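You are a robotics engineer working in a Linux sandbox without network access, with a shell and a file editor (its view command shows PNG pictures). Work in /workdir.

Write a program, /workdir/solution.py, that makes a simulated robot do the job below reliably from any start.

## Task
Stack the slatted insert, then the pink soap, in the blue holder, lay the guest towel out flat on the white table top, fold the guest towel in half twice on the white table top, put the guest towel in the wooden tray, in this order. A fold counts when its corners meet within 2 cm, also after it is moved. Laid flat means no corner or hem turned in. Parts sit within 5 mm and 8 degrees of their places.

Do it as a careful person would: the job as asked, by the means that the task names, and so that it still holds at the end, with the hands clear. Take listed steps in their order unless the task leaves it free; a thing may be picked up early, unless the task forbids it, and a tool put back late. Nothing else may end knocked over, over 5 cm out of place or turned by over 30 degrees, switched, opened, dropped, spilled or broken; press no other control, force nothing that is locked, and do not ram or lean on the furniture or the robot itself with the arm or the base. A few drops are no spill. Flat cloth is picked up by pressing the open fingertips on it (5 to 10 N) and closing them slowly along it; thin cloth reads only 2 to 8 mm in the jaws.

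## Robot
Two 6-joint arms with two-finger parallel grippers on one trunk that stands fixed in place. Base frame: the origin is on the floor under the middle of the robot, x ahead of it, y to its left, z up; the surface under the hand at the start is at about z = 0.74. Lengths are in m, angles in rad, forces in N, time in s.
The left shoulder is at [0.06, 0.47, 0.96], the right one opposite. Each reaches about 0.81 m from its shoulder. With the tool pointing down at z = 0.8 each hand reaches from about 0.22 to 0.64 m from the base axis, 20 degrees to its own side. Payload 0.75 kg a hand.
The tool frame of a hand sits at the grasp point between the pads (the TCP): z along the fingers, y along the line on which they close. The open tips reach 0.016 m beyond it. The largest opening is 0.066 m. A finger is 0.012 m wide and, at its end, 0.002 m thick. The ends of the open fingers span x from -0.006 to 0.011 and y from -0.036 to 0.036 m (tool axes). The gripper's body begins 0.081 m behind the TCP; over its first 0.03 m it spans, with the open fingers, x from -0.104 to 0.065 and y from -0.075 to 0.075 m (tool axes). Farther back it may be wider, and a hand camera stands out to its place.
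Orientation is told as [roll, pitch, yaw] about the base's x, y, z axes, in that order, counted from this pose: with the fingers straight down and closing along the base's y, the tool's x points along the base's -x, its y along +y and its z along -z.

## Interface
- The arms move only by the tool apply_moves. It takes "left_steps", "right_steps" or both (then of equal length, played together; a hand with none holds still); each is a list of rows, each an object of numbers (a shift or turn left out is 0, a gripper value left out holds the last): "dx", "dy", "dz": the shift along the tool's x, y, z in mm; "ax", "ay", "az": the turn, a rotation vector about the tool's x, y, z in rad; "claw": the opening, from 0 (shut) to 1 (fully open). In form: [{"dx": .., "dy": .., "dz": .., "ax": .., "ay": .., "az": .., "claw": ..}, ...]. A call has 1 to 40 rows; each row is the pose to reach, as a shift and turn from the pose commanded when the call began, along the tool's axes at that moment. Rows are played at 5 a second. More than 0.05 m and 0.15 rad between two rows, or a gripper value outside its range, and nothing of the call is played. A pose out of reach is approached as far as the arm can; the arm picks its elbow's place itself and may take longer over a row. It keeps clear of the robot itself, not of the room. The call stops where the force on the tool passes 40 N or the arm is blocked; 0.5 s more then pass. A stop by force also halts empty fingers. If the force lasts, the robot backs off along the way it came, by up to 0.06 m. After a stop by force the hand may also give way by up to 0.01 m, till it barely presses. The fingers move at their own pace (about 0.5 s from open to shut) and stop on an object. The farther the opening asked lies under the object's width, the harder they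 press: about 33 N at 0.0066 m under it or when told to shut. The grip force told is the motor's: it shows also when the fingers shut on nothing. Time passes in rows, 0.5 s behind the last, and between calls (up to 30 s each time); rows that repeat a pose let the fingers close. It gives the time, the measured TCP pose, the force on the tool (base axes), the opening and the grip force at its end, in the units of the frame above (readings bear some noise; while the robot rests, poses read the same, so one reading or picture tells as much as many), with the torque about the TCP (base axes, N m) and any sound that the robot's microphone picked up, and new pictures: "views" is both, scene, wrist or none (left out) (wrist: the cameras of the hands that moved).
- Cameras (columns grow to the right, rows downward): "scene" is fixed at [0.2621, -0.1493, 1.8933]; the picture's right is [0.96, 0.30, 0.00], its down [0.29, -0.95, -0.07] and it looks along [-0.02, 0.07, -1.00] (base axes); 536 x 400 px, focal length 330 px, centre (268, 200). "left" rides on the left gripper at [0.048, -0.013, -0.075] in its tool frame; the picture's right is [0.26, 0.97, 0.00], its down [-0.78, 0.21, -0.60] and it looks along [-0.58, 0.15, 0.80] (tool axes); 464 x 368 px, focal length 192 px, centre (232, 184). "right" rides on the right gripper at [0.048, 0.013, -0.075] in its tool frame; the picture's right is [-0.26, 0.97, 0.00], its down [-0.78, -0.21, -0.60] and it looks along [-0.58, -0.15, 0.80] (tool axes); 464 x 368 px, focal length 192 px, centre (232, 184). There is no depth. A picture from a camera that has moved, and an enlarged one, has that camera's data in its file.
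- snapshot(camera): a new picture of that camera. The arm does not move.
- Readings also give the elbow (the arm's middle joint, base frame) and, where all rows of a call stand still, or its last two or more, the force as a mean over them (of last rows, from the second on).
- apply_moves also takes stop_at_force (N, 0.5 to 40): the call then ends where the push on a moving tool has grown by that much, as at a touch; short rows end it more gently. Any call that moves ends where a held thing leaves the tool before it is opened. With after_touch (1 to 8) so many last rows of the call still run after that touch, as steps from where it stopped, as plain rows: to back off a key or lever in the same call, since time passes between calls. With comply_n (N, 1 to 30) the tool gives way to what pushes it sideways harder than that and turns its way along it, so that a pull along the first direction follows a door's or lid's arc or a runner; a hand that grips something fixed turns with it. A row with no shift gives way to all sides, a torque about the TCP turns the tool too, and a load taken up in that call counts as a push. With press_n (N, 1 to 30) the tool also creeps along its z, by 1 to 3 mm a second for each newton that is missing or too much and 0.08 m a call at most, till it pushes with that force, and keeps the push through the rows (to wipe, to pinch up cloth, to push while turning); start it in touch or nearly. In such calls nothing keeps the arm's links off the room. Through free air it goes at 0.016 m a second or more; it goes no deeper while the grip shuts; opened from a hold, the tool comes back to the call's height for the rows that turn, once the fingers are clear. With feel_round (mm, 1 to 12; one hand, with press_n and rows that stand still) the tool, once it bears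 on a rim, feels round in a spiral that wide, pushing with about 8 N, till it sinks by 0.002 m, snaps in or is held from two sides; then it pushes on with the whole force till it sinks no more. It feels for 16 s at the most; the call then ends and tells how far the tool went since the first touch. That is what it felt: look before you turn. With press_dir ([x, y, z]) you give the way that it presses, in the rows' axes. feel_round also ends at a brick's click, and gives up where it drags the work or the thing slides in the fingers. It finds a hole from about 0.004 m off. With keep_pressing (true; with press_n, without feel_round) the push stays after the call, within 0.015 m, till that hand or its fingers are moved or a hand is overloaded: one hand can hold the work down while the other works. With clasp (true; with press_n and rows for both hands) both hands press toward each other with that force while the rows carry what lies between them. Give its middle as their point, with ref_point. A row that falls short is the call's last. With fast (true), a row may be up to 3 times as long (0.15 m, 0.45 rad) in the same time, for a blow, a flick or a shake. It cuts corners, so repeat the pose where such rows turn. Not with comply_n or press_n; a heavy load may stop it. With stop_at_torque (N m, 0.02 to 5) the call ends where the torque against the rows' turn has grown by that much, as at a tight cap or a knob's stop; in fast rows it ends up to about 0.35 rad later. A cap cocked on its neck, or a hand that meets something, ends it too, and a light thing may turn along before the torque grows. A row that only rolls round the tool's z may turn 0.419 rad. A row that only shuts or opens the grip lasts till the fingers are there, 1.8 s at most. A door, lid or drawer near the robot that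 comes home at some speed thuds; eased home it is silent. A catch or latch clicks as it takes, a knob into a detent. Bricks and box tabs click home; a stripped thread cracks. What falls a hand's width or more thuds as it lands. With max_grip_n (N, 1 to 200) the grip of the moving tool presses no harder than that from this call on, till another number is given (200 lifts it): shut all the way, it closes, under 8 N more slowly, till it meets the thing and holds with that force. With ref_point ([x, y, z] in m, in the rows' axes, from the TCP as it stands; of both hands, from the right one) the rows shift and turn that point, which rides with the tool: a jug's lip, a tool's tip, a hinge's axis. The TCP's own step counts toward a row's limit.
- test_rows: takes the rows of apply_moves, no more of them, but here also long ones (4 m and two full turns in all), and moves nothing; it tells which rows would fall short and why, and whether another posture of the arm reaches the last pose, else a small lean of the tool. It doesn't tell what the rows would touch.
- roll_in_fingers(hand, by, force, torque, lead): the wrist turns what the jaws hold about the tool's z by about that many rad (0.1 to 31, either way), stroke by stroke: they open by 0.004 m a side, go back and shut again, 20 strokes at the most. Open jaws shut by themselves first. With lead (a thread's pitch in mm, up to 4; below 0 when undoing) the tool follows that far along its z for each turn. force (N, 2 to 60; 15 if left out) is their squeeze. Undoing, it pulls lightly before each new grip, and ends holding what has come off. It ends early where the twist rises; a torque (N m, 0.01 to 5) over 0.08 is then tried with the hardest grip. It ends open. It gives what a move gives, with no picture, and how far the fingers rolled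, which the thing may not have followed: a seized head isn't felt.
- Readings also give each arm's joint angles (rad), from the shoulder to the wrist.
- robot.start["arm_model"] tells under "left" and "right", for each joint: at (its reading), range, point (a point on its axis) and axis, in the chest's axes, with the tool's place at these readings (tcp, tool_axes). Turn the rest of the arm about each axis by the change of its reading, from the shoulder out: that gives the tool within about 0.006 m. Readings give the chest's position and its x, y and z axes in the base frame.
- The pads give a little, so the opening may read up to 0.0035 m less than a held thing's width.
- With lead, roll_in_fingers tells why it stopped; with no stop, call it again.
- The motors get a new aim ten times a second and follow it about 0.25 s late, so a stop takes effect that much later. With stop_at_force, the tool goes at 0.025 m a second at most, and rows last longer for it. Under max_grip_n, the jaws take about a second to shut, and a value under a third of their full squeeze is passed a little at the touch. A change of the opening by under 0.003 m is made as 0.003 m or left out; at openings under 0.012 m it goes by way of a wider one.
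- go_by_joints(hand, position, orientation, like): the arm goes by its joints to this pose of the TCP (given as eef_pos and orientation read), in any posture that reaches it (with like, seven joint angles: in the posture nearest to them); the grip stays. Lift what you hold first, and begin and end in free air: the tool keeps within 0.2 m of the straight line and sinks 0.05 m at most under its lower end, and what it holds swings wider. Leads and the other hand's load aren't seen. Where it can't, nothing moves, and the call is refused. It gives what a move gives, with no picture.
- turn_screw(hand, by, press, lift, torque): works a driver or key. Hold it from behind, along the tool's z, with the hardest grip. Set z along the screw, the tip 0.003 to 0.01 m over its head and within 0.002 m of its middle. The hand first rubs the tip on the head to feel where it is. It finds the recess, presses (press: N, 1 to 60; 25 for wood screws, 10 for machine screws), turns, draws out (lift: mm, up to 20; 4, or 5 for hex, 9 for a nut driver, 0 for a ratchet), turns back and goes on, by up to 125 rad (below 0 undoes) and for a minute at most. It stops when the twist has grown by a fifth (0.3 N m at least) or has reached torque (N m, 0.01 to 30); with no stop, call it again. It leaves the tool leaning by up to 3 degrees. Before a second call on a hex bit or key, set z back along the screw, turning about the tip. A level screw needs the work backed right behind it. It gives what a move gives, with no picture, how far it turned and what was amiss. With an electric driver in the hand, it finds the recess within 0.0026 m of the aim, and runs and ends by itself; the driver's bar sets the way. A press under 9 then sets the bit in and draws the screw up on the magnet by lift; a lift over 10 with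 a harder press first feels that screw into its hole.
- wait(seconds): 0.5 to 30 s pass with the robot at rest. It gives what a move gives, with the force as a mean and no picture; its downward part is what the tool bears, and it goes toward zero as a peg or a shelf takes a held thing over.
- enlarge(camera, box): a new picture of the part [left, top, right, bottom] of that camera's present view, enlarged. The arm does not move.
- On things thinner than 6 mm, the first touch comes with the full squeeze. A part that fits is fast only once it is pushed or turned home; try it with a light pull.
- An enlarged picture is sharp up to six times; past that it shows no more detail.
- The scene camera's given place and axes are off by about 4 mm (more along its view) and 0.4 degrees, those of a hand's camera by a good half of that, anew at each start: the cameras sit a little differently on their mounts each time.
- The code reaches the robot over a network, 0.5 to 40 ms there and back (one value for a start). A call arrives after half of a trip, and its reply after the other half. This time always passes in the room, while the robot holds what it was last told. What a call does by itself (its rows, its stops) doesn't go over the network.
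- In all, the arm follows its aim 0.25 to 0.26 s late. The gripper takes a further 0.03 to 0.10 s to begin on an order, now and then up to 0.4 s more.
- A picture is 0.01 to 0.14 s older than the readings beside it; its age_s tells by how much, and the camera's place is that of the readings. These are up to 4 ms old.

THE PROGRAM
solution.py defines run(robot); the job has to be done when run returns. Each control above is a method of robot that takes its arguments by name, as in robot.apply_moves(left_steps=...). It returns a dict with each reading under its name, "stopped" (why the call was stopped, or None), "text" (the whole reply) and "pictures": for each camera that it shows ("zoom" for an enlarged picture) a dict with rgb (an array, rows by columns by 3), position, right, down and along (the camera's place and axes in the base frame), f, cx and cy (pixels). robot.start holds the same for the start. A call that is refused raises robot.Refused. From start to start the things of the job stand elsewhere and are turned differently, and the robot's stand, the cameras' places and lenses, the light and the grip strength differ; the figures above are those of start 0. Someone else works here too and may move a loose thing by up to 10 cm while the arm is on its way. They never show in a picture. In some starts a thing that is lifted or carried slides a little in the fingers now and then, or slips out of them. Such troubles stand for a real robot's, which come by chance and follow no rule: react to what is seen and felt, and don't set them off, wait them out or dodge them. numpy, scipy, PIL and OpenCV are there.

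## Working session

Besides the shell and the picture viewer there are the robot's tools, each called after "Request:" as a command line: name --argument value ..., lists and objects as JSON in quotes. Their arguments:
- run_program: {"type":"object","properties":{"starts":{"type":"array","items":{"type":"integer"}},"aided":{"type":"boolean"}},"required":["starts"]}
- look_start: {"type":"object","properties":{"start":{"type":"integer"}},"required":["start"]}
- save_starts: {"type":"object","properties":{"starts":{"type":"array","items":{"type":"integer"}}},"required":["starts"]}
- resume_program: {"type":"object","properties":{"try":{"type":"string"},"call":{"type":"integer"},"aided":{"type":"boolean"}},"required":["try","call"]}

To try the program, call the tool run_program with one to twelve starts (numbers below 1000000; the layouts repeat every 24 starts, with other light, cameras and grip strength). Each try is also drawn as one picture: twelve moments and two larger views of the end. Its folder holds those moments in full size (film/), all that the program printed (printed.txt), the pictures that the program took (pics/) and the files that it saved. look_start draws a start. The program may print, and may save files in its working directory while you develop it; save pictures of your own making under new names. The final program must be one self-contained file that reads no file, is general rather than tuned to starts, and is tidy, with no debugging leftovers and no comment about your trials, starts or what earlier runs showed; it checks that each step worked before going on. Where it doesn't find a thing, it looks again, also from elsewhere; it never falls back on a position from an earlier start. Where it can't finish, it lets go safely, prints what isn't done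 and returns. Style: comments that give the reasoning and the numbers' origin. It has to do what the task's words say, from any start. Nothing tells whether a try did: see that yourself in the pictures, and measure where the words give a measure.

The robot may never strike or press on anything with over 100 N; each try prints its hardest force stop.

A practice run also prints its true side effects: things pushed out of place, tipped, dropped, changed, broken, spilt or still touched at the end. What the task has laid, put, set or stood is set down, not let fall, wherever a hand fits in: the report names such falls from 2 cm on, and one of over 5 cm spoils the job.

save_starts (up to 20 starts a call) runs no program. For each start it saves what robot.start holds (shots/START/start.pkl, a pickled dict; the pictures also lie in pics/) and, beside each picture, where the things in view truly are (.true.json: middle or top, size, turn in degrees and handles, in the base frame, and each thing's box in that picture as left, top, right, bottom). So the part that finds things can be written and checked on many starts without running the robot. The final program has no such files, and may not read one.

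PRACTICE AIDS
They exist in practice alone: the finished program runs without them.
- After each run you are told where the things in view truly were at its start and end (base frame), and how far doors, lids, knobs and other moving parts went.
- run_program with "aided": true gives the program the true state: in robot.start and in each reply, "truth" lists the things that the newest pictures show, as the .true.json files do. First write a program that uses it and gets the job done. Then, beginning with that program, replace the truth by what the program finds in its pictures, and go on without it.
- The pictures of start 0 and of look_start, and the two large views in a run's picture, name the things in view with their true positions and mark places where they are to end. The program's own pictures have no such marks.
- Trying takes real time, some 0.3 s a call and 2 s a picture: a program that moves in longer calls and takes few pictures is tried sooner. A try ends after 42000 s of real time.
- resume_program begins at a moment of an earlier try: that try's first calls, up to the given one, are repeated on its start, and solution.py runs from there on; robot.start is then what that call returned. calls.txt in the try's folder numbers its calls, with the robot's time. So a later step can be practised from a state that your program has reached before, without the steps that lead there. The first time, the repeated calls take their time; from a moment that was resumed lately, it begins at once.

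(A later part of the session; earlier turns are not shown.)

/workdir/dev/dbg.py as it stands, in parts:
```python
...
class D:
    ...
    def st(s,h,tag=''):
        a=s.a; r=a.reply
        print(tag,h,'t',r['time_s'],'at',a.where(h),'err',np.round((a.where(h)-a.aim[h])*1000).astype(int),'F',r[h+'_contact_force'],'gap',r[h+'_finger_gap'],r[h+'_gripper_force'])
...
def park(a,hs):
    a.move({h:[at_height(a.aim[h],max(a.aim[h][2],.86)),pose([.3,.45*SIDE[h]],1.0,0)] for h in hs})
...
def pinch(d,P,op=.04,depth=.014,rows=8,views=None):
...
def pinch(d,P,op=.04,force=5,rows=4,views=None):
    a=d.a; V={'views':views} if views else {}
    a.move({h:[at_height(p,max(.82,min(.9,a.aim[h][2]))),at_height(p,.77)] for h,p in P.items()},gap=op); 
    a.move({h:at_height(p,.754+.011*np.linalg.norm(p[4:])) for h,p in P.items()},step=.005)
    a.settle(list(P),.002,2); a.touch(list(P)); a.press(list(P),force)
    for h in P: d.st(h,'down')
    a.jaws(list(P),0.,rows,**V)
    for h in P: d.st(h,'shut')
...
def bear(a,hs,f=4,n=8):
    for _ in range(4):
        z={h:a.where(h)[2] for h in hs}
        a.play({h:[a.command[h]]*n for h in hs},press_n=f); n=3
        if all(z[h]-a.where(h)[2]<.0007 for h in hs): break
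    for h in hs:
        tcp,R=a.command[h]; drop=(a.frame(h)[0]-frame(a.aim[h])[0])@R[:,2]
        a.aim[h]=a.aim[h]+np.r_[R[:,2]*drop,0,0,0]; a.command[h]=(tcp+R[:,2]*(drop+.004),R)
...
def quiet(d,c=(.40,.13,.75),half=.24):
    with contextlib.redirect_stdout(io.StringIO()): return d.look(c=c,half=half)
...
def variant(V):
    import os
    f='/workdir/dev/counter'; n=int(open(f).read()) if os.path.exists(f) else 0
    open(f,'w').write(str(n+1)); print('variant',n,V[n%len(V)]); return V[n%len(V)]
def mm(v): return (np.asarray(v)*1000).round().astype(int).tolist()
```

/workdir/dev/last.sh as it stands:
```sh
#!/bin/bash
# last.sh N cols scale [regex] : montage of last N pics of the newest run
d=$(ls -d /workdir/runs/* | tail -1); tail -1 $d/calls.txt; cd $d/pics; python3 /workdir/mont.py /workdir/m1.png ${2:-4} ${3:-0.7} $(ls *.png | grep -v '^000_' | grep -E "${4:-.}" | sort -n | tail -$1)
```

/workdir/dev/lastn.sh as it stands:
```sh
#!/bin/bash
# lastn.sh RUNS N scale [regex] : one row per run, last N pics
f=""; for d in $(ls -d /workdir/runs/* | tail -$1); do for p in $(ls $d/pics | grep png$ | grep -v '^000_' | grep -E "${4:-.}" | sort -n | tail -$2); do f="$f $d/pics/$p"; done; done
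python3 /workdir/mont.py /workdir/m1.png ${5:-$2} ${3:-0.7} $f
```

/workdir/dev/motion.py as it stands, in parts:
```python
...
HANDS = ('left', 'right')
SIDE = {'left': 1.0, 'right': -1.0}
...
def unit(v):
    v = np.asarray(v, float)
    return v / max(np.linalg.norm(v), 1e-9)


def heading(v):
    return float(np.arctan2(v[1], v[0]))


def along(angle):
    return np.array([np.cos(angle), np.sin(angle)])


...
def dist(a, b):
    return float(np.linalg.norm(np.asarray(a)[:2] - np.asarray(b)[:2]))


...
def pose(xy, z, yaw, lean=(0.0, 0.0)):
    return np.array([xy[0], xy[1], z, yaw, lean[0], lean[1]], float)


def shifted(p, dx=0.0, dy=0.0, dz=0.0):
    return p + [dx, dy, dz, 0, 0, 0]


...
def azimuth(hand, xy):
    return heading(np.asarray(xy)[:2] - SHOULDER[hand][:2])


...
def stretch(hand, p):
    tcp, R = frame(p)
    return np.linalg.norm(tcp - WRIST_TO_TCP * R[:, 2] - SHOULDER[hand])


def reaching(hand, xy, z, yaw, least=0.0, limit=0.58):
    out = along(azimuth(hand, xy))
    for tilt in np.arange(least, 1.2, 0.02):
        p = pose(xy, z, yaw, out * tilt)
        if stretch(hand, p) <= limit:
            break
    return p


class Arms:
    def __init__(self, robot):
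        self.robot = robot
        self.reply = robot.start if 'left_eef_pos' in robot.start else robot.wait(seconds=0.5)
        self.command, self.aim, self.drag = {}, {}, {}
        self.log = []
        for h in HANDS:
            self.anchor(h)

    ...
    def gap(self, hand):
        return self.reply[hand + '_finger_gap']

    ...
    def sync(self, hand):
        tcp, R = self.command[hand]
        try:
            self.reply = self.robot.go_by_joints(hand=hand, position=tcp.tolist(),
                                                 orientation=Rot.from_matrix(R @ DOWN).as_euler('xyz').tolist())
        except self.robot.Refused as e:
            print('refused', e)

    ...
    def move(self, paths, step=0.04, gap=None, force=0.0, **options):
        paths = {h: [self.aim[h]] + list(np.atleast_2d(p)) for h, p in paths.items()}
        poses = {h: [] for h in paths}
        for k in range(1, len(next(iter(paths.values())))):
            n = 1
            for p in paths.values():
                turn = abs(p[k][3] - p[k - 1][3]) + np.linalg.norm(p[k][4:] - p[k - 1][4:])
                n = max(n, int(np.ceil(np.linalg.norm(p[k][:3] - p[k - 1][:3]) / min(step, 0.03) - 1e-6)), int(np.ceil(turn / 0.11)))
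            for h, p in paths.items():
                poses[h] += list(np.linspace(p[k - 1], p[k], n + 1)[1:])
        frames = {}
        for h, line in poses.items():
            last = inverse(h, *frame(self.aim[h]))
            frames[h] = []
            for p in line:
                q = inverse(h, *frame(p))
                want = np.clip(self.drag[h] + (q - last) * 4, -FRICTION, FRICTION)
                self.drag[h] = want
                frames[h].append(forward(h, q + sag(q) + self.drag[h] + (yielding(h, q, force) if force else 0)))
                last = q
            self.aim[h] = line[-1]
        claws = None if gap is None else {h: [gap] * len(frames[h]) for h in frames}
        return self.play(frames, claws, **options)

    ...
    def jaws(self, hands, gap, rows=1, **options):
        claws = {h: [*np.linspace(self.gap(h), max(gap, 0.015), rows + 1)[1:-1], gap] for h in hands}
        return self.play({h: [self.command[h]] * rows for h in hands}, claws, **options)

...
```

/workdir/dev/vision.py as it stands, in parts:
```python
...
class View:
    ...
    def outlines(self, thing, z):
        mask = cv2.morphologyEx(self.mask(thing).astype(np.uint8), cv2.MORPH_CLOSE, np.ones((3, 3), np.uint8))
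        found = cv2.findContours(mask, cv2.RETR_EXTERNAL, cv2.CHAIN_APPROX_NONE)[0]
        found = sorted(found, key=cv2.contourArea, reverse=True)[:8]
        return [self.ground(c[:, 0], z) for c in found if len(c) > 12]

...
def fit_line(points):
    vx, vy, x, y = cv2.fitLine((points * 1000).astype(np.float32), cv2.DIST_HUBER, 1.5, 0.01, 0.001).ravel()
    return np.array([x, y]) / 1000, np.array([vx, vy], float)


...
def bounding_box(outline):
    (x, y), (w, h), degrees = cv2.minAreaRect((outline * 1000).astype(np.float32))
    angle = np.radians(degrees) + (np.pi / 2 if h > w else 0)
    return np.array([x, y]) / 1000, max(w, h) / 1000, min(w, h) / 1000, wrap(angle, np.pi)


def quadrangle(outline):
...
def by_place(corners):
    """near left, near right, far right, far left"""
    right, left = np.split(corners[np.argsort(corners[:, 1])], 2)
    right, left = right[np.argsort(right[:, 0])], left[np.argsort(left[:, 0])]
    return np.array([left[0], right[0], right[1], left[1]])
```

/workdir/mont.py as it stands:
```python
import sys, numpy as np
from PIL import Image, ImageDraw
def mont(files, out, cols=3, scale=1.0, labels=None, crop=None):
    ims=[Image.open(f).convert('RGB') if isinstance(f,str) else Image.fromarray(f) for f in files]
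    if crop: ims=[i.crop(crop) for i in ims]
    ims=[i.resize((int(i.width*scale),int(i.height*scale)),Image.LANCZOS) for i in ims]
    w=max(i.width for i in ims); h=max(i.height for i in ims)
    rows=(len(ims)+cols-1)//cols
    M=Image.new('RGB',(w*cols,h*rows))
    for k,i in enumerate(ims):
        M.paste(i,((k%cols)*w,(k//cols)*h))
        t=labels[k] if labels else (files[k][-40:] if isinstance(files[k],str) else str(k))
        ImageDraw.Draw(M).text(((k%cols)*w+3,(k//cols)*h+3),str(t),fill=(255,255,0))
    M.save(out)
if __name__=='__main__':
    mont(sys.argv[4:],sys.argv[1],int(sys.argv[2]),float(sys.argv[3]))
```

Request:
resume_program --try "051_start3" --call 139 --aided true

```text
start 3: the program ran to its end; ended at 253 s after 12 calls; force stops 0; side effects: guest towel is still touched; picture: runs/057_start3/film.png
truly, at the start (base frame, m): soap holder middle [0.629, 0.221, 0.748], turned -28.0 degrees; slatted insert middle [0.513, 0.506, 0.748], turned 166.0 degrees; guest soap middle [0.664, 0.379, 0.753], turned 119.0 degrees; guest towel middle [0.306, 0.349, 0.761], its own corners [[0.305, 0.44, 0.743], [0.262, 0.318, 0.743], [0.317, 0.212, 0.743], [0.381, 0.451, 0.743]], 28% lying open; white table top top [0.57, 0.03, 0.74], turned -90.0 degrees; towel tray top [0.564, -0.248, 0.746], turned -107.0 degrees; wooden tray middle [0.564, -0.248, 0.751], turned -107.0 degrees
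truly, at the end (base frame, m): soap holder middle [0.629, 0.221, 0.748], turned -28.0 degrees; slatted insert middle [0.513, 0.506, 0.748], turned 166.0 degrees; guest soap middle [0.664, 0.379, 0.753], turned 119.0 degrees; guest towel middle [0.424, 0.062, 0.747], its own corners [[0.529, 0.189, 0.743], [0.52, 0.196, 0.748], [0.282, 0.111, 0.746], [0.289, 0.101, 0.743]], 47% lying open; white table top top [0.57, 0.03, 0.74], turned -90.0 degrees; towel tray top [0.564, -0.248, 0.746], turned -107.0 degrees; wooden tray middle [0.564, -0.248, 0.751], turned -107.0 degrees
variant 0 (0, 0.065)
start [[0, 0, 0], [-9, 7, 6], [-265, -62, 7], [-266, -72, 0]] [529, 187, 743] 0.0659 0.0403 0.762
[[263, 126], [315, -62], [568, 11], [527, 195]]
pinch left e[-4  1] z4.5 F11 gap2.2 17N
pinch right e[-3 -3] z2.3 F6 gap4.4 16N
```

```bash
cd /workdir && dev/last.sh 8 4 0.7
```

```text
151 252.6 s apply_moves
```

View /workdir/m1.png

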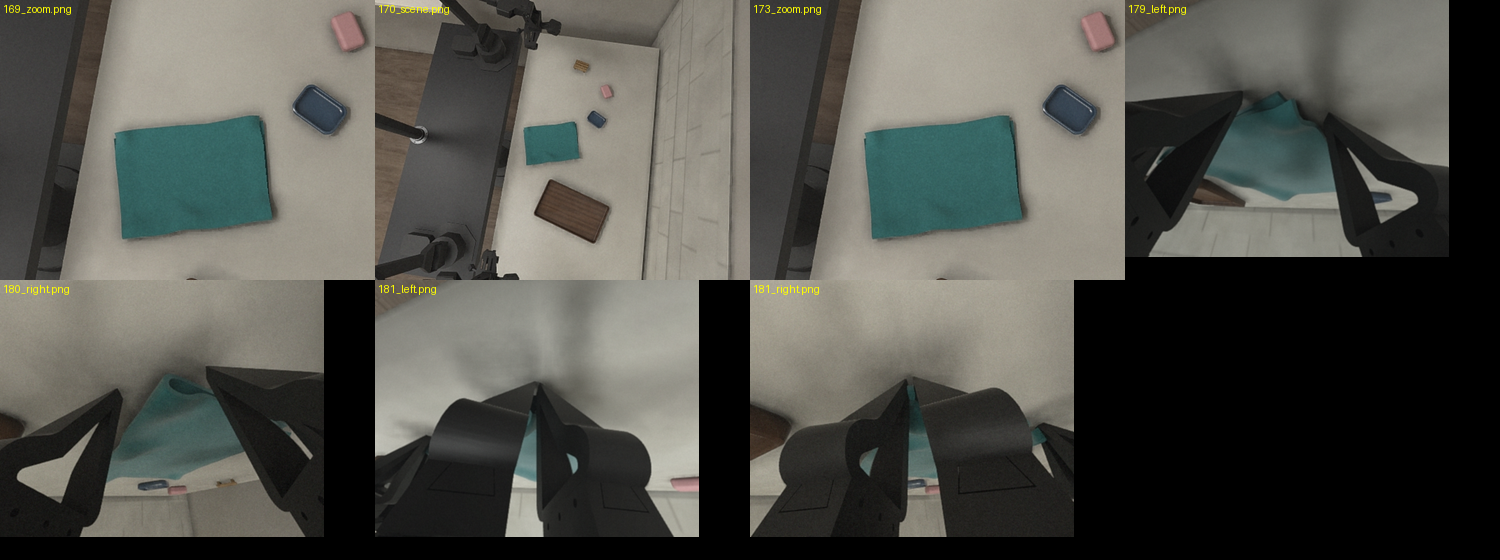

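```bash
cd /workdir; cat >> dev/dbg.py <<'E'
def shovel(tip,z,d,t,g,yaw):
    """pose with the lower fingertip at tip,z; pointing along unit d"""
    r=g/2+.002
    return pose(np.asarray(tip)+d*r*np.cos(t),z+r*np.sin(t),yaw,d*t)
E
rm -f dev/counter; cat > solution.py <<'E'
import sys; sys.path.insert(0,'/workdir/dev')
from dbg import *
def run(robot):
    a=Arms(robot); d=D(a); L,R='left','right'
    for h in HANDS: a.sync(h)
    u=np.array([0,-1.])
    for t,f,step in [(1.05,1,.004),(1.05,1,.015),(.9,1,.004),(.75,1,.004)]:
        C=quiet(d); e=C[0,:2]+[-.055,0]
        S=lambda s,z,t=t,g=.066:shovel(e+u*s,z,u,t,g,0)
        a.move({L:[S(-.02,.80),S(-.02,.765)]},gap=.066); a.move({L:S(-.02,.752)},step=.005); a.bear([L],2); d.st(L,'down')
        z=a.aim[L][2]-.035*np.sin(t); print('tip z',z)
        a.move({L:S(.025,z)},step=step,force=f,views='wrist'); d.st(L,'in')
        print('  moved',mm(quiet(d)[[0,3]]-C[[0,3]]))
        a.move({L:[S(-.03,z+.004),S(-.03,.78)]},step=.01)
E
```

```text
(no output)
```

Request:
resume_program --try "035_start3" --call 132 --aided true

```text
start 3: the program ran to its end; ended at 262 s after 44 calls; force stops 0; side effects: none; picture: runs/058_start3/film.png
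truly, at the start (base frame, m): soap holder middle [0.629, 0.221, 0.748], turned -28.0 degrees; slatted insert middle [0.513, 0.506, 0.748], turned 166.0 degrees; guest soap middle [0.664, 0.379, 0.753], turned 119.0 degrees; guest towel middle [0.306, 0.349, 0.761], its own corners [[0.305, 0.44, 0.743], [0.262, 0.318, 0.743], [0.317, 0.212, 0.743], [0.381, 0.451, 0.743]], 28% lying open; white table top top [0.57, 0.03, 0.74], turned -90.0 degrees; towel tray top [0.564, -0.248, 0.746], turned -107.0 degrees; wooden tray middle [0.564, -0.248, 0.751], turned -107.0 degrees
truly, at the end (base frame, m): soap holder middle [0.629, 0.221, 0.748], turned -28.0 degrees; slatted insert middle [0.513, 0.506, 0.748], turned 166.0 degrees; guest soap middle [0.664, 0.379, 0.753], turned 119.0 degrees; guest towel middle [0.401, 0.133, 0.746], its own corners [[0.457, 0.331, 0.743], [0.467, -0.065, 0.744], [0.464, -0.06, 0.749], [0.465, 0.33, 0.749]], 53% lying open; white table top top [0.57, 0.03, 0.74], turned -90.0 degrees; towel tray top [0.564, -0.248, 0.746], turned -107.0 degrees; wooden tray middle [0.564, -0.248, 0.751], turned -107.0 degrees
down left t 225.4 at [ 0.411  0.337  0.772 -0.01  -0.004 -1.042] err [  0   3   0 -10  -4   8] F [-1.9, 3.6, 8.8] gap 0.0651 0.0
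tip z 0.7414132813839094
in left t 228.3 at [ 0.412  0.294  0.773  0.     0.008 -1.033] err [ 1  5  1  0  8 17] F [-0.2, 2.1, 2.2] gap 0.0659 0.1
  moved [[-10, -2, 0], [-6, 0, -5]]
down left t 236.0 at [ 0.405  0.335  0.772 -0.01  -0.004 -1.037] err [  0   2   0 -10  -4  13] F [0.3, 2.0, 5.7] gap 0.0651 0.0
tip z 0.7415718742865876
in left t 237.1 at [ 0.406  0.289  0.773 -0.006 -0.002 -1.037] err [ 1  0  1 -6 -2 13] F [-0.4, 1.3, -0.1] gap 0.0659 0.1
  moved [[-8, -1, 0], [-7, 1, -3]]
down left t 245.2 at [ 0.403  0.333  0.769 -0.014 -0.007 -0.888] err [  0   4   0 -14  -7  12] F [-2.1, 3.3, 7.8] gap 0.0651 0.0
tip z 0.7413758380153768
in left t 248.1 at [ 0.404  0.294  0.77   0.022  0.016 -0.888] err [ 1 10  1 22 16 12] F [-2.7, 6.8, 7.1] gap 0.0659 0.1
  moved [[0, 0, 0], [-3, -1, -2]]
down left t 256.7 at [ 0.406  0.328  0.766 -0.014  0.002 -0.74 ] err [  1   3   0 -14   2  10] F [-0.5, 3.1, 8.6] gap 0.0651 0.1
tip z 0.741606445149118
in left t 259.6 at [ 0.415  0.3    0.766  0.044  0.04  -0.737] err [10 20  0 44 40 13] F [-5.1, 8.7, 9.1] gap 0.0659 0.0
  moved [[0, 0, 0], [1, 0, 0]]
```

```bash
cd /workdir && dev/last.sh 4 4 0.9 left
```

```text
176 262.1 s apply_moves
```

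View /workdir/m1.png

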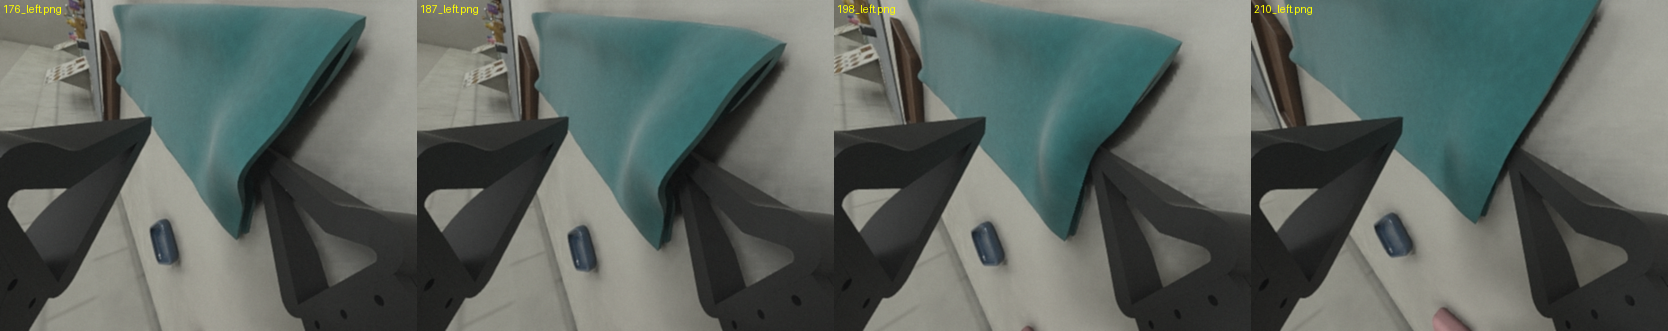

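```bash
cd /workdir && cat > solution.py <<'E'
import sys; sys.path.insert(0,'/workdir/dev')
from dbg import *
def run(robot):
    a=Arms(robot); d=D(a); L,R='left','right'
    for h in HANDS: a.sync(h)
    u=np.array([0,-1.])
    for t,s1,s2,up in [(1.05,.008,.018,.022),(1.05,.016,.03,.035),(1.1,.008,.03,.015)]:
        C=quiet(d); e=C[0,:2]+[-.055,0]
        S=lambda s,z,t=t,g=.066:shovel(e+u*s,z,u,t,g,0)
        a.move({L:[S(-.02,.80),S(-.02,.765)]},gap=.066); a.move({L:S(-.02,.752)},step=.005); a.bear([L],2)
        z=a.aim[L][2]-.035*np.sin(t); print('tip z',z)
        a.move({L:S(s1,z)},step=.005,force=1)
        a.move({L:S(s2,z+up)},step=.005,views='wrist')
        a.move({L:S(s2+.025,z+up-.012)},step=.01,views='wrist')
        print('  moved',mm(quiet(d)[[0,3]]-C[[0,3]]))
        a.move({L:[S(-.03,z+.02),S(-.03,.78)]},step=.01)
E
```

```text
(no output)
```

Request:
resume_program --try "035_start3" --call 132 --aided true

```text
start 3: the program ran to its end; ended at 259 s after 40 calls; force stops 0; side effects: none; picture: runs/059_start3/film.png
truly, at the start (base frame, m): soap holder middle [0.629, 0.221, 0.748], turned -28.0 degrees; slatted insert middle [0.513, 0.506, 0.748], turned 166.0 degrees; guest soap middle [0.664, 0.379, 0.753], turned 119.0 degrees; guest towel middle [0.306, 0.349, 0.761], its own corners [[0.305, 0.44, 0.743], [0.262, 0.318, 0.743], [0.317, 0.212, 0.743], [0.381, 0.451, 0.743]], 28% lying open; white table top top [0.57, 0.03, 0.74], turned -90.0 degrees; towel tray top [0.564, -0.248, 0.746], turned -107.0 degrees; wooden tray middle [0.564, -0.248, 0.751], turned -107.0 degrees
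truly, at the end (base frame, m): soap holder middle [0.629, 0.221, 0.748], turned -28.0 degrees; slatted insert middle [0.513, 0.506, 0.748], turned 166.0 degrees; guest soap middle [0.664, 0.379, 0.753], turned 119.0 degrees; guest towel middle [0.402, 0.127, 0.747], its own corners [[0.458, 0.328, 0.743], [0.467, -0.065, 0.744], [0.464, -0.06, 0.749], [0.467, 0.233, 0.755]], 50% lying open; white table top top [0.57, 0.03, 0.74], turned -90.0 degrees; towel tray top [0.564, -0.248, 0.746], turned -107.0 degrees; wooden tray middle [0.564, -0.248, 0.751], turned -107.0 degrees
tip z 0.7415131188425983
  moved [[-17, -25, 29], [-6, -42, 34]]
tip z 0.7412683406796035
  moved [[4, -43, 36], [1, -94, 7]]
tip z 0.7410217003536019
  moved [[1, -24, 29], [5, -9, -1]]
```

```bash
cd /workdir && dev/last.sh 6 6 0.65 left
```

```text
172 258.7 s apply_moves
```

View /workdir/m1.png

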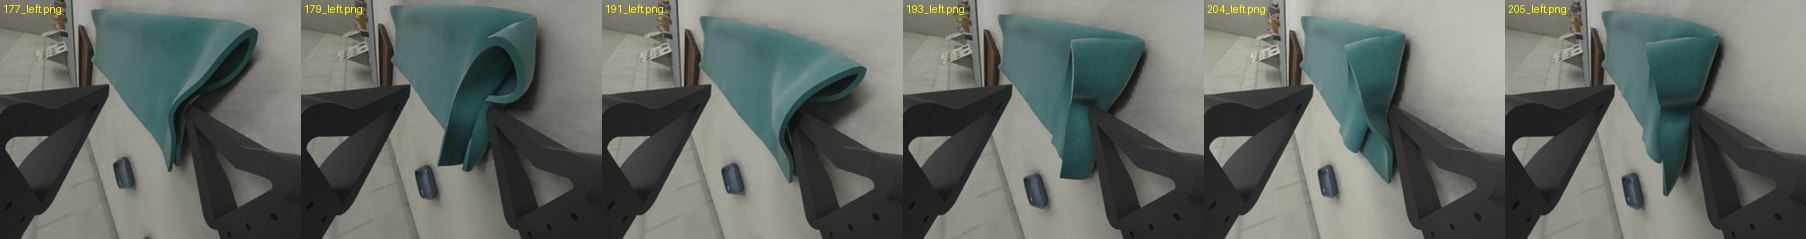

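```bash
cd /workdir; grep -n enlarge runs/051*/calls.txt | tail -3; rm -f dev/counter; cat > solution.py <<'E'
import sys; sys.path.insert(0,'/workdir/dev')
from dbg import *
def run(robot):
    a=Arms(robot); d=D(a); L,R='left','right'
    for h in HANDS: a.sync(h)
    tilt,=variant([(0,),(.4,)])
    def rep(t):
        C=quiet(d); print(t,mm(C-C[0]),mm(C[0]),a.gap(L),a.gap(R),d.truth['guest towel']['top_z']); return View(d.zoom)
    Q=by_place(quadrangle(rep('start').outlines('towel',.747)[0])); print(mm(Q))
    e0,e1=(Q[0]+Q[1])/2,(Q[2]+Q[3])/2; u=unit(e1-e0); n=np.array([-u[1],u[0]]); t=heading(u)
    P={R:e0+u*.035,L:e1-u*.035}; Y={R:t+np.pi,L:t}; K={R:.3,L:0}
    pinch(d,{h:pose(P[h],.746,Y[h],u*K[h]) for h in HANDS},op=.066,f=8,high=.80)
    rep('shut')
    def go(W,**k): a.move({h:[pose(P[h]+n*s,z,Y[h],u*(K[h]+w*.5)+n*w) for s,z,w in W] for h in HANDS},step=.015,**k)
    go([(0,.80,0),(.02,.87,0),(.09,.87,0)],views='wrist'); rep('hang')
    go([(.08,.84,0),(.04,.825,tilt/2),(-.01,.79,tilt),(-.035,.765,tilt)],views='wrist'); rep('held')
    a.jaws(HANDS,.05,1); a.move({h:shifted(a.aim[h],dy=-.02,dz=.05) for h in HANDS},step=.01); park(a,HANDS)
    v=rep('end'); print(mm(bounding_box(v.outlines('towel',.755)[0])[1:3]))
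E
```

```text
125:125 215.1 s enlarge
129:129 221.2 s enlarge
139:139 238.3 s enlarge
```

Request:
resume_program --try "051_start3" --call 129 --aided true

```text
start 3: the program ran to its end; ended at 256 s after 19 calls; force stops 0; side effects: none; picture: runs/060_start3/film.png
truly, at the start (base frame, m): soap holder middle [0.629, 0.221, 0.748], turned -28.0 degrees; slatted insert middle [0.513, 0.506, 0.748], turned 166.0 degrees; guest soap middle [0.664, 0.379, 0.753], turned 119.0 degrees; guest towel middle [0.306, 0.349, 0.761], its own corners [[0.305, 0.44, 0.743], [0.262, 0.318, 0.743], [0.317, 0.212, 0.743], [0.381, 0.451, 0.743]], 28% lying open; white table top top [0.57, 0.03, 0.74], turned -90.0 degrees; towel tray top [0.564, -0.248, 0.746], turned -107.0 degrees; wooden tray middle [0.564, -0.248, 0.751], turned -107.0 degrees
truly, at the end (base frame, m): soap holder middle [0.629, 0.221, 0.748], turned -28.0 degrees; slatted insert middle [0.513, 0.506, 0.748], turned 166.0 degrees; guest soap middle [0.664, 0.379, 0.753], turned 119.0 degrees; guest towel middle [0.407, 0.083, 0.755], its own corners [[0.326, 0.17, 0.743], [0.316, 0.16, 0.746], [0.299, 0.08, 0.743], [0.311, 0.087, 0.743]], 28% lying open; white table top top [0.57, 0.03, 0.74], turned -90.0 degrees; towel tray top [0.564, -0.248, 0.746], turned -107.0 degrees; wooden tray middle [0.564, -0.248, 0.751], turned -107.0 degrees
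variant 0 (0,)
start [[0, 0, 0], [-9, -7, 7], [-22, -271, 8], [-14, -276, 0]] [321, 225, 743] 0.04 0.0403 0.761
[[315, 223], [301, -48], [500, -60], [507, 215]]
pinch left e[-1 -1] z8.8 F6 gap12.2 14N
pinch right e[-1 -2] z7.6 F8 gap13.3 13N
shut [[0, 0, 0], [-10, -7, 3], [-25, -228, 6], [-16, -232, 0]] [321, 204, 743] 0.0122 0.0133 0.769
hang [[0, 0, 0], [-9, -11, 3], [-26, -68, 19], [-16, -64, 8]] [323, 140, 743] 0.0096 0.0118 0.883
held [[0, 0, 0], [-9, -11, 3], [-24, -88, 0], [-13, -81, 0]] [323, 154, 743] 0.0085 0.0111 0.784
end [[0, 0, 0], [-10, -10, 3], [-27, -90, 0], [-15, -83, 0]] [326, 170, 743] 0.05 0.05 0.783
[207, 156]
```

```bash
cd /workdir && dev/last.sh 8 4 0.7
```

```text
148 255.6 s enlarge
```

View /workdir/m1.png

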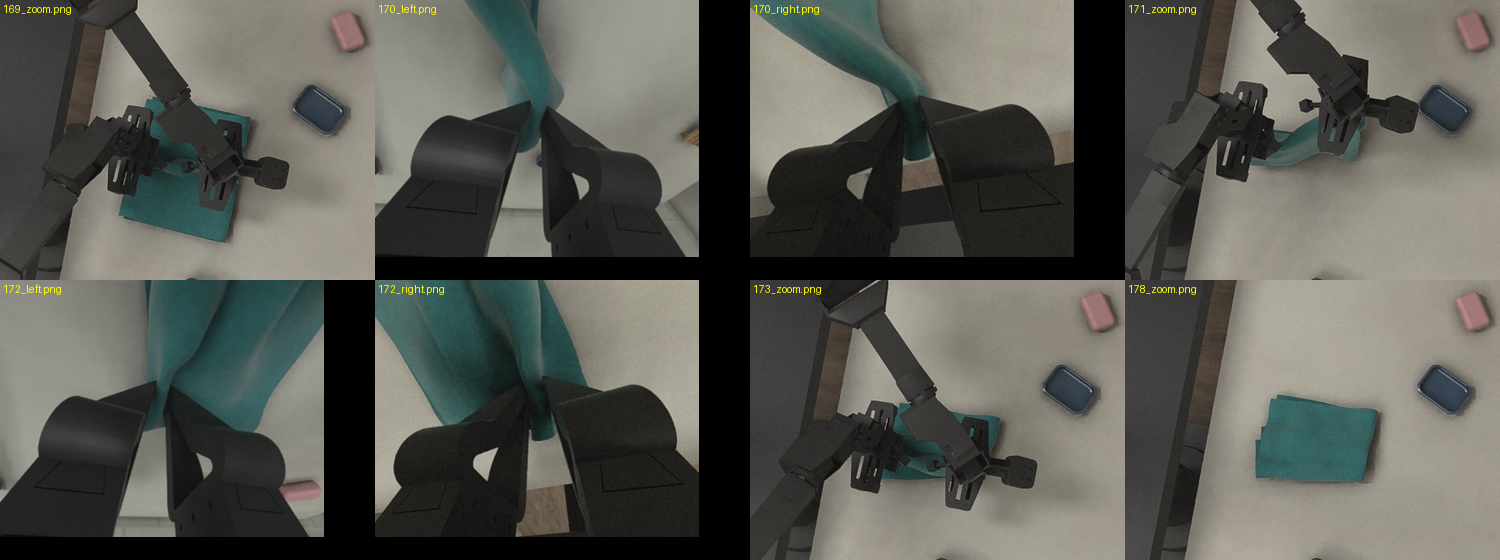

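```bash
cd /workdir && rm -f dev/counter; python3 - <<'E'
s=open('solution.py').read()
s=s.replace("go([(0,.80,0),(.02,.87,0),(.09,.87,0)],views='wrist'); rep('hang')","go([(0,.91,0),(.10,.91,0)]); robot.wait(seconds=1); rep('hang'); d.st(R)")
s=s.replace("go([(.08,.84,0),(.04,.825,tilt/2),(-.01,.79,tilt),(-.035,.765,tilt)],views='wrist'); rep('held')","go([(.10,.88,0),(.02,.845,tilt)]); rep('touch'); go([(-.02,.81,tilt),(-.05,.765,tilt)],views='wrist'); rep('held')")
open('solution.py','w').write(s)
E
```

```text
(no output)
```

Request:
resume_program --try "051_start3" --call 129 --aided true

```text
start 3: the program ran to its end; ended at 264 s after 23 calls; force stops 0; side effects: none; picture: runs/061_start3/film.png
truly, at the start (base frame, m): soap holder middle [0.629, 0.221, 0.748], turned -28.0 degrees; slatted insert middle [0.513, 0.506, 0.748], turned 166.0 degrees; guest soap middle [0.664, 0.379, 0.753], turned 119.0 degrees; guest towel middle [0.306, 0.349, 0.761], its own corners [[0.305, 0.44, 0.743], [0.262, 0.318, 0.743], [0.317, 0.212, 0.743], [0.381, 0.451, 0.743]], 28% lying open; white table top top [0.57, 0.03, 0.74], turned -90.0 degrees; towel tray top [0.564, -0.248, 0.746], turned -107.0 degrees; wooden tray middle [0.564, -0.248, 0.751], turned -107.0 degrees
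truly, at the end (base frame, m): soap holder middle [0.629, 0.221, 0.748], turned -28.0 degrees; slatted insert middle [0.513, 0.506, 0.748], turned 166.0 degrees; guest soap middle [0.664, 0.379, 0.753], turned 119.0 degrees; guest towel middle [0.405, 0.066, 0.756], its own corners [[0.339, 0.105, 0.744], [0.324, 0.157, 0.743], [0.293, 0.065, 0.744], [0.303, 0.094, 0.743]], 29% lying open; white table top top [0.57, 0.03, 0.74], turned -90.0 degrees; towel tray top [0.564, -0.248, 0.746], turned -107.0 degrees; wooden tray middle [0.564, -0.248, 0.751], turned -107.0 degrees
variant 0 (0,)
start [[0, 0, 0], [-9, -7, 7], [-22, -271, 8], [-14, -276, 0]] [321, 225, 743] 0.04 0.0403 0.761
[[315, 223], [301, -48], [500, -60], [507, 215]]
pinch left e[-2 -1] z8.6 F7 gap12.6 14N
pinch right e[-1 -2] z7.2 F10 gap13.7 13N
shut [[0, 0, 0], [-10, -7, 3], [-25, -227, 6], [-16, -231, 0]] [321, 204, 743] 0.0126 0.0137 0.769
hang [[0, 0, 0], [-18, 8, 20], [-40, -27, 41], [-28, -23, 30]] [341, 96, 743] 0.0096 0.0118 0.917
 right t 243.0 at [ 0.337  0.082  0.882  3.063  0.325 -0.005] err [ -11 -103  -28  -26   25   11] F [9.6, 10.4, 0.0] gap 0.0118 15.0
touch [[0, 0, 0], [-21, 30, -3], [-44, -28, 6], [-35, -12, -3]] [338, 95, 746] 0.0085 0.0089 0.866
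held [[0, 0, 0], [-19, 48, -1], [-45, -40, -1], [-35, -10, -1]] [338, 97, 744] 0.0085 0.0089 0.787
end [[0, 0, 0], [-15, 52, -1], [-46, -40, 0], [-36, -11, -1]] [339, 105, 744] 0.0503 0.0496 0.787
[215, 167]
```

```bash
cd /workdir && dev/last.sh 6 6 0.6
```

```text
152 263.9 s enlarge
```

View /workdir/m1.png

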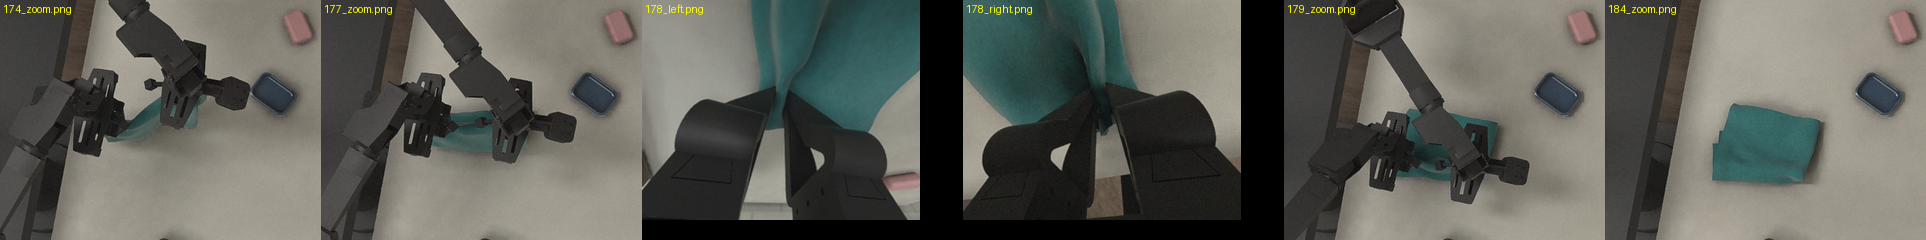

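```bash
cd /workdir && rm -f dev/counter; python3 - <<'E'
s=open('dev/motion.py').read()
i=s.index("def reaching("); j=s.index("class Arms")
s=s[:i]+'''def within_reach(hand, p, limit=0.586):
    """The pose, leaning away from the shoulder by as much more as the arm needs to get there."""
    out = np.r_[0, 0, 0, 0, along(azimuth(hand, p))]
    low, high = 0.0, 0.0 if stretch(hand, p) <= limit else 1.3
    while high - low > 1e-3:
        middle = (low + high) / 2
        low, high = (low, middle) if stretch(hand, p + out * middle) <= limit else (middle, high)
    return p + out * high


'''+s[j:]
s=s.replace("poses[h] += list(np.linspace(p[k - 1], p[k], n + 1)[1:])","poses[h] += [within_reach(h, between, 0.589) for between in np.linspace(p[k - 1], p[k], n + 1)[1:]]")
open('dev/motion.py','w').write(s)
E
cat > solution.py <<'E'
import sys; sys.path.insert(0,'/workdir/dev')
from dbg import *
def run(robot):
    a=Arms(robot); d=D(a); L,R='left','right'
    for h in HANDS: a.sync(h)
    tilt,=variant([(0,),(.5,)])
    def rep(t):
        C=quiet(d); print(t,mm((C-C[0])@M.T),mm(C[0]),a.gap(L),a.gap(R),d.truth['guest towel']['top_z']); return View(d.zoom)
    quiet(d); Q=by_place(quadrangle(View(d.zoom).outlines('towel',.747)[0]))
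    e0,e1=(Q[1]+Q[2])/2,(Q[0]+Q[3])/2; n=unit(e1-e0); u=np.array([n[1],-n[0]]); t=heading(u); M=np.array([[*u,0],[*n,0],[0,0,1]])
    P={R:e0+n*.035,L:e1-n*.03}; Y={h:t+SIDE[h]*np.pi/2 for h in HANDS}
    pinch(d,{h:pose(P[h],.746,Y[h],-n*SIDE[h]*.25) for h in HANDS},op=.066,f=8,high=.80)
    rep('shut')
    def go(W,**k): a.move({h:[pose(P[h]+u*s,z,Y[h],-n*SIDE[h]*.25+u*w) for s,z,w in W] for h in HANDS},step=.015,**k)
    go([(0,.91,0),(.04,.91,tilt)]); robot.wait(seconds=1); rep('hang'); d.st(R)
    go([(.04,.885,tilt),(-.04,.845,tilt)]); rep('touch'); go([(-.08,.81,tilt),(-.11,.765,tilt)],views='wrist'); rep('held')
    a.jaws(HANDS,.04,1); a.move({h:shifted(a.aim[h],dx=-.03,dz=.05) for h in HANDS},step=.01); park(a,HANDS)
    v=rep('end'); print(mm(bounding_box(v.outlines('towel',.755)[0])[1:3]))
E
```

```text
(no output)
```

Request:
resume_program --try "051_start3" --call 139 --aided true

```text
start 3: the program ran to its end; ended at 271 s after 23 calls; force stops 0; side effects: none; picture: runs/062_start3/film.png
truly, at the start (base frame, m): soap holder middle [0.629, 0.221, 0.748], turned -28.0 degrees; slatted insert middle [0.513, 0.506, 0.748], turned 166.0 degrees; guest soap middle [0.664, 0.379, 0.753], turned 119.0 degrees; guest towel middle [0.306, 0.349, 0.761], its own corners [[0.305, 0.44, 0.743], [0.262, 0.318, 0.743], [0.317, 0.212, 0.743], [0.381, 0.451, 0.743]], 28% lying open; white table top top [0.57, 0.03, 0.74], turned -90.0 degrees; towel tray top [0.564, -0.248, 0.746], turned -107.0 degrees; wooden tray middle [0.564, -0.248, 0.751], turned -107.0 degrees
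truly, at the end (base frame, m): soap holder middle [0.629, 0.221, 0.748], turned -28.0 degrees; slatted insert middle [0.513, 0.506, 0.748], turned 166.0 degrees; guest soap middle [0.664, 0.379, 0.753], turned 119.0 degrees; guest towel middle [0.347, 0.047, 0.753], its own corners [[0.42, 0.142, 0.743], [0.405, 0.155, 0.751], [0.364, 0.151, 0.743], [0.395, 0.147, 0.743]], 28% lying open; white table top top [0.57, 0.03, 0.74], turned -90.0 degrees; towel tray top [0.564, -0.248, 0.746], turned -107.0 degrees; wooden tray middle [0.564, -0.248, 0.751], turned -107.0 degrees
variant 0 (0,)
pinch left e[-2  1] z9.0 F8 gap12.2 11N
pinch right e[-1 -2] z4.0 F7 gap9.6 15N
shut [[0, 0, 0], [-7, 9, 4], [-218, 4, 5], [-219, -5, 0]] [503, 182, 743] 0.0122 0.0096 0.78
hang [[0, 0, 0], [7, 17, 21], [-15, 20, 27], [-15, 12, 16]] [451, 153, 782] 0.0111 0.0096 0.944
 right t 257.4 at [ 0.474  0.019  0.909 -1.321  0.065  0.391] err [ 2  1 -1  4  4  4] F [1.2, 1.8, 0.0] gap 0.0096 14.2
touch [[0, 0, 0], [-11, 16, 8], [-64, 22, 2], [-46, 11, 0]] [429, 148, 743] 0.0111 0.0096 0.874
held [[0, 0, 0], [-13, 17, 7], [-53, 19, 0], [-24, 10, 0]] [411, 145, 743] 0.0107 0.0096 0.798
end [[0, 0, 0], [-11, 16, 8], [-52, 22, 0], [-23, 11, 0]] [420, 142, 743] 0.0396 0.0396 0.775
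[197, 161]
```

Request:
resume_program --try "051_start3" --call 139 --aided true

```text
start 3: the program ran to its end; ended at 269 s after 23 calls; force stops 0; side effects: none; picture: runs/063_start3/film.png
truly, at the start (base frame, m): soap holder middle [0.629, 0.221, 0.748], turned -28.0 degrees; slatted insert middle [0.513, 0.506, 0.748], turned 166.0 degrees; guest soap middle [0.664, 0.379, 0.753], turned 119.0 degrees; guest towel middle [0.306, 0.349, 0.761], its own corners [[0.305, 0.44, 0.743], [0.262, 0.318, 0.743], [0.317, 0.212, 0.743], [0.381, 0.451, 0.743]], 28% lying open; white table top top [0.57, 0.03, 0.74], turned -90.0 degrees; towel tray top [0.564, -0.248, 0.746], turned -107.0 degrees; wooden tray middle [0.564, -0.248, 0.751], turned -107.0 degrees
truly, at the end (base frame, m): soap holder middle [0.629, 0.221, 0.748], turned -28.0 degrees; slatted insert middle [0.513, 0.506, 0.748], turned 166.0 degrees; guest soap middle [0.664, 0.379, 0.753], turned 119.0 degrees; guest towel middle [0.441, 0.076, 0.766], its own corners [[0.442, 0.159, 0.743], [0.447, 0.168, 0.743], [0.412, 0.169, 0.743], [0.422, 0.163, 0.743]], 22% lying open; white table top top [0.57, 0.03, 0.74], turned -90.0 degrees; towel tray top [0.564, -0.248, 0.746], turned -107.0 degrees; wooden tray middle [0.564, -0.248, 0.751], turned -107.0 degrees
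variant 1 (0.5,)
pinch left e[-2  1] z9.0 F8 gap12.2 11N
pinch right e[-1 -2] z4.0 F7 gap9.6 15N
shut [[0, 0, 0], [-7, 9, 4], [-218, 4, 5], [-219, -5, 0]] [503, 182, 743] 0.0122 0.0096 0.78
hang [[0, 0, 0], [9, 17, 29], [-19, 17, 17], [-15, 9, 12]] [456, 160, 784] 0.01 0.0096 0.933
 right t 257.8 at [ 0.472  0.018  0.902 -1.333  0.409  0.353] err [  0   0  -8  -8 -15 -11] F [4.8, 5.9, -1.4] gap 0.0096 14.0
   !! None ['row 3 (row 3: joint 6 at its end (1 is at the shoulder); short by 0.009 m and 0.017 rad)']
touch [[0, 0, 0], [11, 18, 30], [-22, 20, 16], [-17, 11, 12]] [452, 160, 761] 0.01 0.0096 0.909
   !! None ['row 1 (row 1: joint 6 at its end (1 is at the shoulder); short by 0.01 m and 0.017 rad)']
held [[0, 0, 0], [9, 17, 30], [-21, 20, 17], [-16, 11, 12]] [449, 159, 758] 0.01 0.0096 0.906
end [[0, 0, 0], [7, 8, 0], [-27, 17, 0], [-18, 9, 0]] [442, 159, 743] 0.04 0.0396 0.812
[202, 128]
```

```bash
cd /workdir && dev/lastn.sh 2 6 0.6
```

```text
(no output)
```

View /workdir/m1.png

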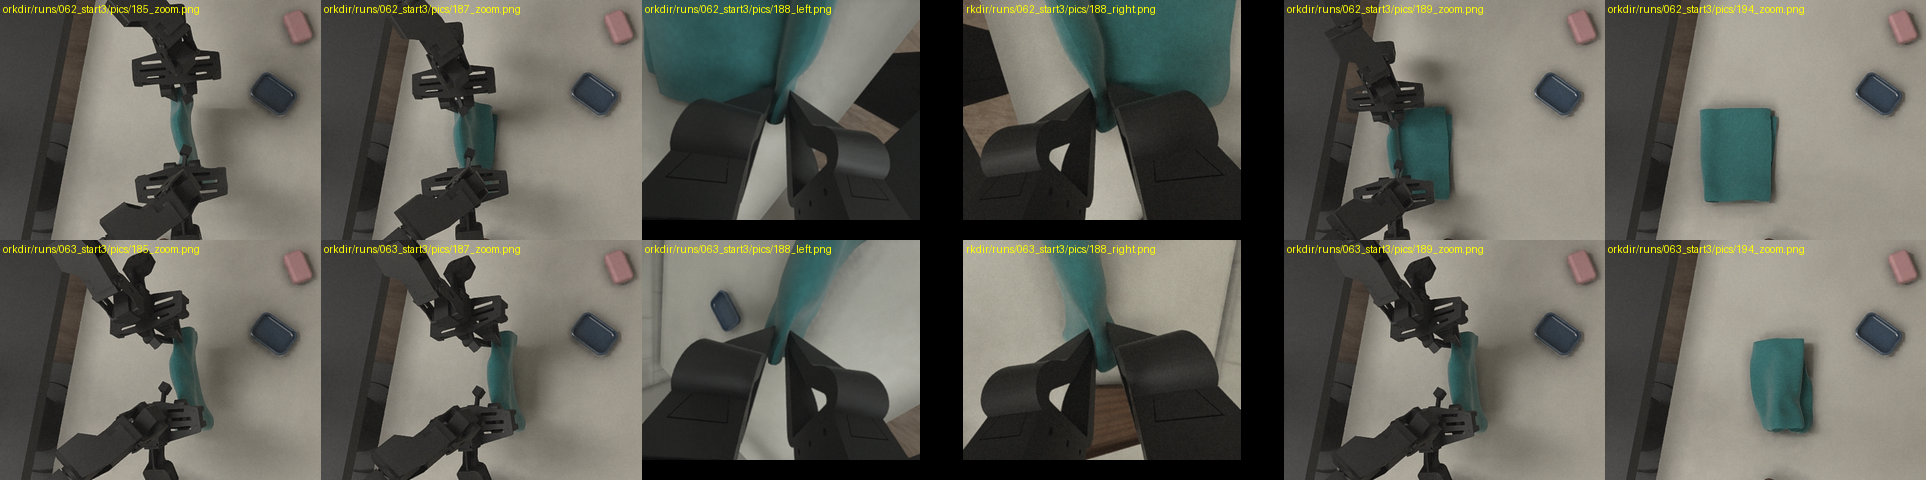

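```bash
cd /workdir
rm -f dev/counter; cat > solution.py <<'E'
import sys; sys.path.insert(0,'/workdir/dev')
from dbg import *
def run(robot):
    a=Arms(robot); d=D(a); L,R='left','right'
    for h in HANDS: a.sync(h)
    op,dep,tilt,zr=variant([(.055,.010,.8,.80),(.055,.016,.8,.82),(.064,.010,.8,.82),(.045,.012,.8,.80)])
    def rep(t):
        C=quiet(d)
        if t: print(t,mm(C-C[1]),mm(C[1]),a.gap(L),d.truth['guest towel']['top_z'])
        return View(d.zoom)
    Q=by_place(quadrangle(rep('').outlines('towel',.747)[0]))
    e1,e0=(Q[1]+Q[2])/2,(Q[0]+Q[3])/2; u=unit(e1-e0); n=np.array([-u[1],u[0]]); Ln=dist(e0,e1); yaw=heading(u)
    def crease(v):
        o=np.vstack(v.outlines('towel',.757)[:2])-(e0+e1)/2; o=o[(abs(o@n)<.055)&(o@u<.04)]
        o=o[o@u<np.percentile(o@u,10)+.012]
        p,t=fit_line(np.c_[o@n,o@u]); c=p[1]-p[0]*t[1]/t[0]; print(' crease %.1f %.1fdeg'%(c*1000,np.degrees(t[1]/t[0])),end=''); return c,t[1]/t[0]
    at=lambda s,z,t,k=0:pose(e0+u*s+n*(.006+k),z,yaw,u*t)
    pinch(d,{L:at(dep,.746,tilt)},op=op,f=7,grip=15)
    s=Ln-.08; k=0
    a.move({L:[at(.035,.80,.7),at(.09,.85,.4),at(.17,.865,.1),at(Ln-.15,.85,0),at(s,zr+.005,0)]})
    for _ in range(4):
        c,ang=crease(rep(''))
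        if c>-.0085: break
        s+=min(.03,1.7*(-.007-c)); k+=ang*.2; a.move({L:at(s,zr,0,k)},step=.01); print(' ->',mm([Ln-s,k]),end='')
    rep('held')
    a.jaws([L],.06,1); a.move({L:shifted(a.aim[L],dz=.04)},step=.01); park(a,[L])
    v=rep('end'); crease(v); print(mm(bounding_box(v.outlines('towel',.755)[0])[1:3]))
E
```

```text
(no output)
```

Request:
resume_program --try "035_start3" --call 132 --aided true

```text
start 3: the program ran to its end; ended at 243 s after 20 calls; force stops 0; side effects: none; picture: runs/064_start3/film.png
truly, at the start (base frame, m): soap holder middle [0.629, 0.221, 0.748], turned -28.0 degrees; slatted insert middle [0.513, 0.506, 0.748], turned 166.0 degrees; guest soap middle [0.664, 0.379, 0.753], turned 119.0 degrees; guest towel middle [0.306, 0.349, 0.761], its own corners [[0.305, 0.44, 0.743], [0.262, 0.318, 0.743], [0.317, 0.212, 0.743], [0.381, 0.451, 0.743]], 28% lying open; white table top top [0.57, 0.03, 0.74], turned -90.0 degrees; towel tray top [0.564, -0.248, 0.746], turned -107.0 degrees; wooden tray middle [0.564, -0.248, 0.751], turned -107.0 degrees
truly, at the end (base frame, m): soap holder middle [0.629, 0.221, 0.748], turned -28.0 degrees; slatted insert middle [0.513, 0.506, 0.748], turned 166.0 degrees; guest soap middle [0.664, 0.379, 0.753], turned 119.0 degrees; guest towel middle [0.403, 0.047, 0.754], its own corners [[0.469, 0.039, 0.766], [0.467, -0.06, 0.743], [0.466, -0.055, 0.749], [0.463, -0.052, 0.766]], 27% lying open; white table top top [0.57, 0.03, 0.74], turned -90.0 degrees; towel tray top [0.564, -0.248, 0.746], turned -107.0 degrees; wooden tray middle [0.564, -0.248, 0.751], turned -107.0 degrees
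variant 0 (0.055, 0.01, 0.8, 0.8)
pinch left e[3 1] z14.1 F10 gap13.7 10N
 crease -15.1 -4.5deg -> [66, -16] crease -6.1 -3.0degheld [[-45, 120, 38], [0, 0, 0], [-3, 6, 6], [-30, 105, 55]] [467, -60, 743] 0.007 0.809
end [[2, 99, 23], [0, 0, 0], [-1, 5, 6], [-4, 8, 23]] [467, -60, 743] 0.0599 0.796
 crease -6.1 -3.3deg[201, 141]
```

Request:
resume_program --try "035_start3" --call 132 --aided true

```text
start 3: the program ran to its end; ended at 243 s after 18 calls; force stops 0; side effects: none; picture: runs/065_start3/film.png
truly, at the start (base frame, m): soap holder middle [0.629, 0.221, 0.748], turned -28.0 degrees; slatted insert middle [0.513, 0.506, 0.748], turned 166.0 degrees; guest soap middle [0.664, 0.379, 0.753], turned 119.0 degrees; guest towel middle [0.306, 0.349, 0.761], its own corners [[0.305, 0.44, 0.743], [0.262, 0.318, 0.743], [0.317, 0.212, 0.743], [0.381, 0.451, 0.743]], 28% lying open; white table top top [0.57, 0.03, 0.74], turned -90.0 degrees; towel tray top [0.564, -0.248, 0.746], turned -107.0 degrees; wooden tray middle [0.564, -0.248, 0.751], turned -107.0 degrees
truly, at the end (base frame, m): soap holder middle [0.629, 0.221, 0.748], turned -28.0 degrees; slatted insert middle [0.513, 0.506, 0.748], turned 166.0 degrees; guest soap middle [0.664, 0.379, 0.753], turned 119.0 degrees; guest towel middle [0.404, 0.049, 0.754], its own corners [[0.482, 0.044, 0.767], [0.467, -0.06, 0.743], [0.465, -0.055, 0.749], [0.474, 0.023, 0.786]], 27% lying open; white table top top [0.57, 0.03, 0.74], turned -90.0 degrees; towel tray top [0.564, -0.248, 0.746], turned -107.0 degrees; wooden tray middle [0.564, -0.248, 0.751], turned -107.0 degrees
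variant 1 (0.055, 0.016, 0.8, 0.82)
pinch left e[2 1] z14.4 F11 gap7.8 16N
 crease -6.2 -4.5degheld [[-14, 132, 70], [0, 0, 0], [-2, 5, 6], [-9, 116, 71]] [467, -60, 743] 0.0059 0.842
end [[15, 104, 24], [0, 0, 0], [-2, 5, 6], [7, 83, 43]] [467, -60, 743] 0.0603 0.789
 crease -6.2 -4.1deg[201, 148]
```

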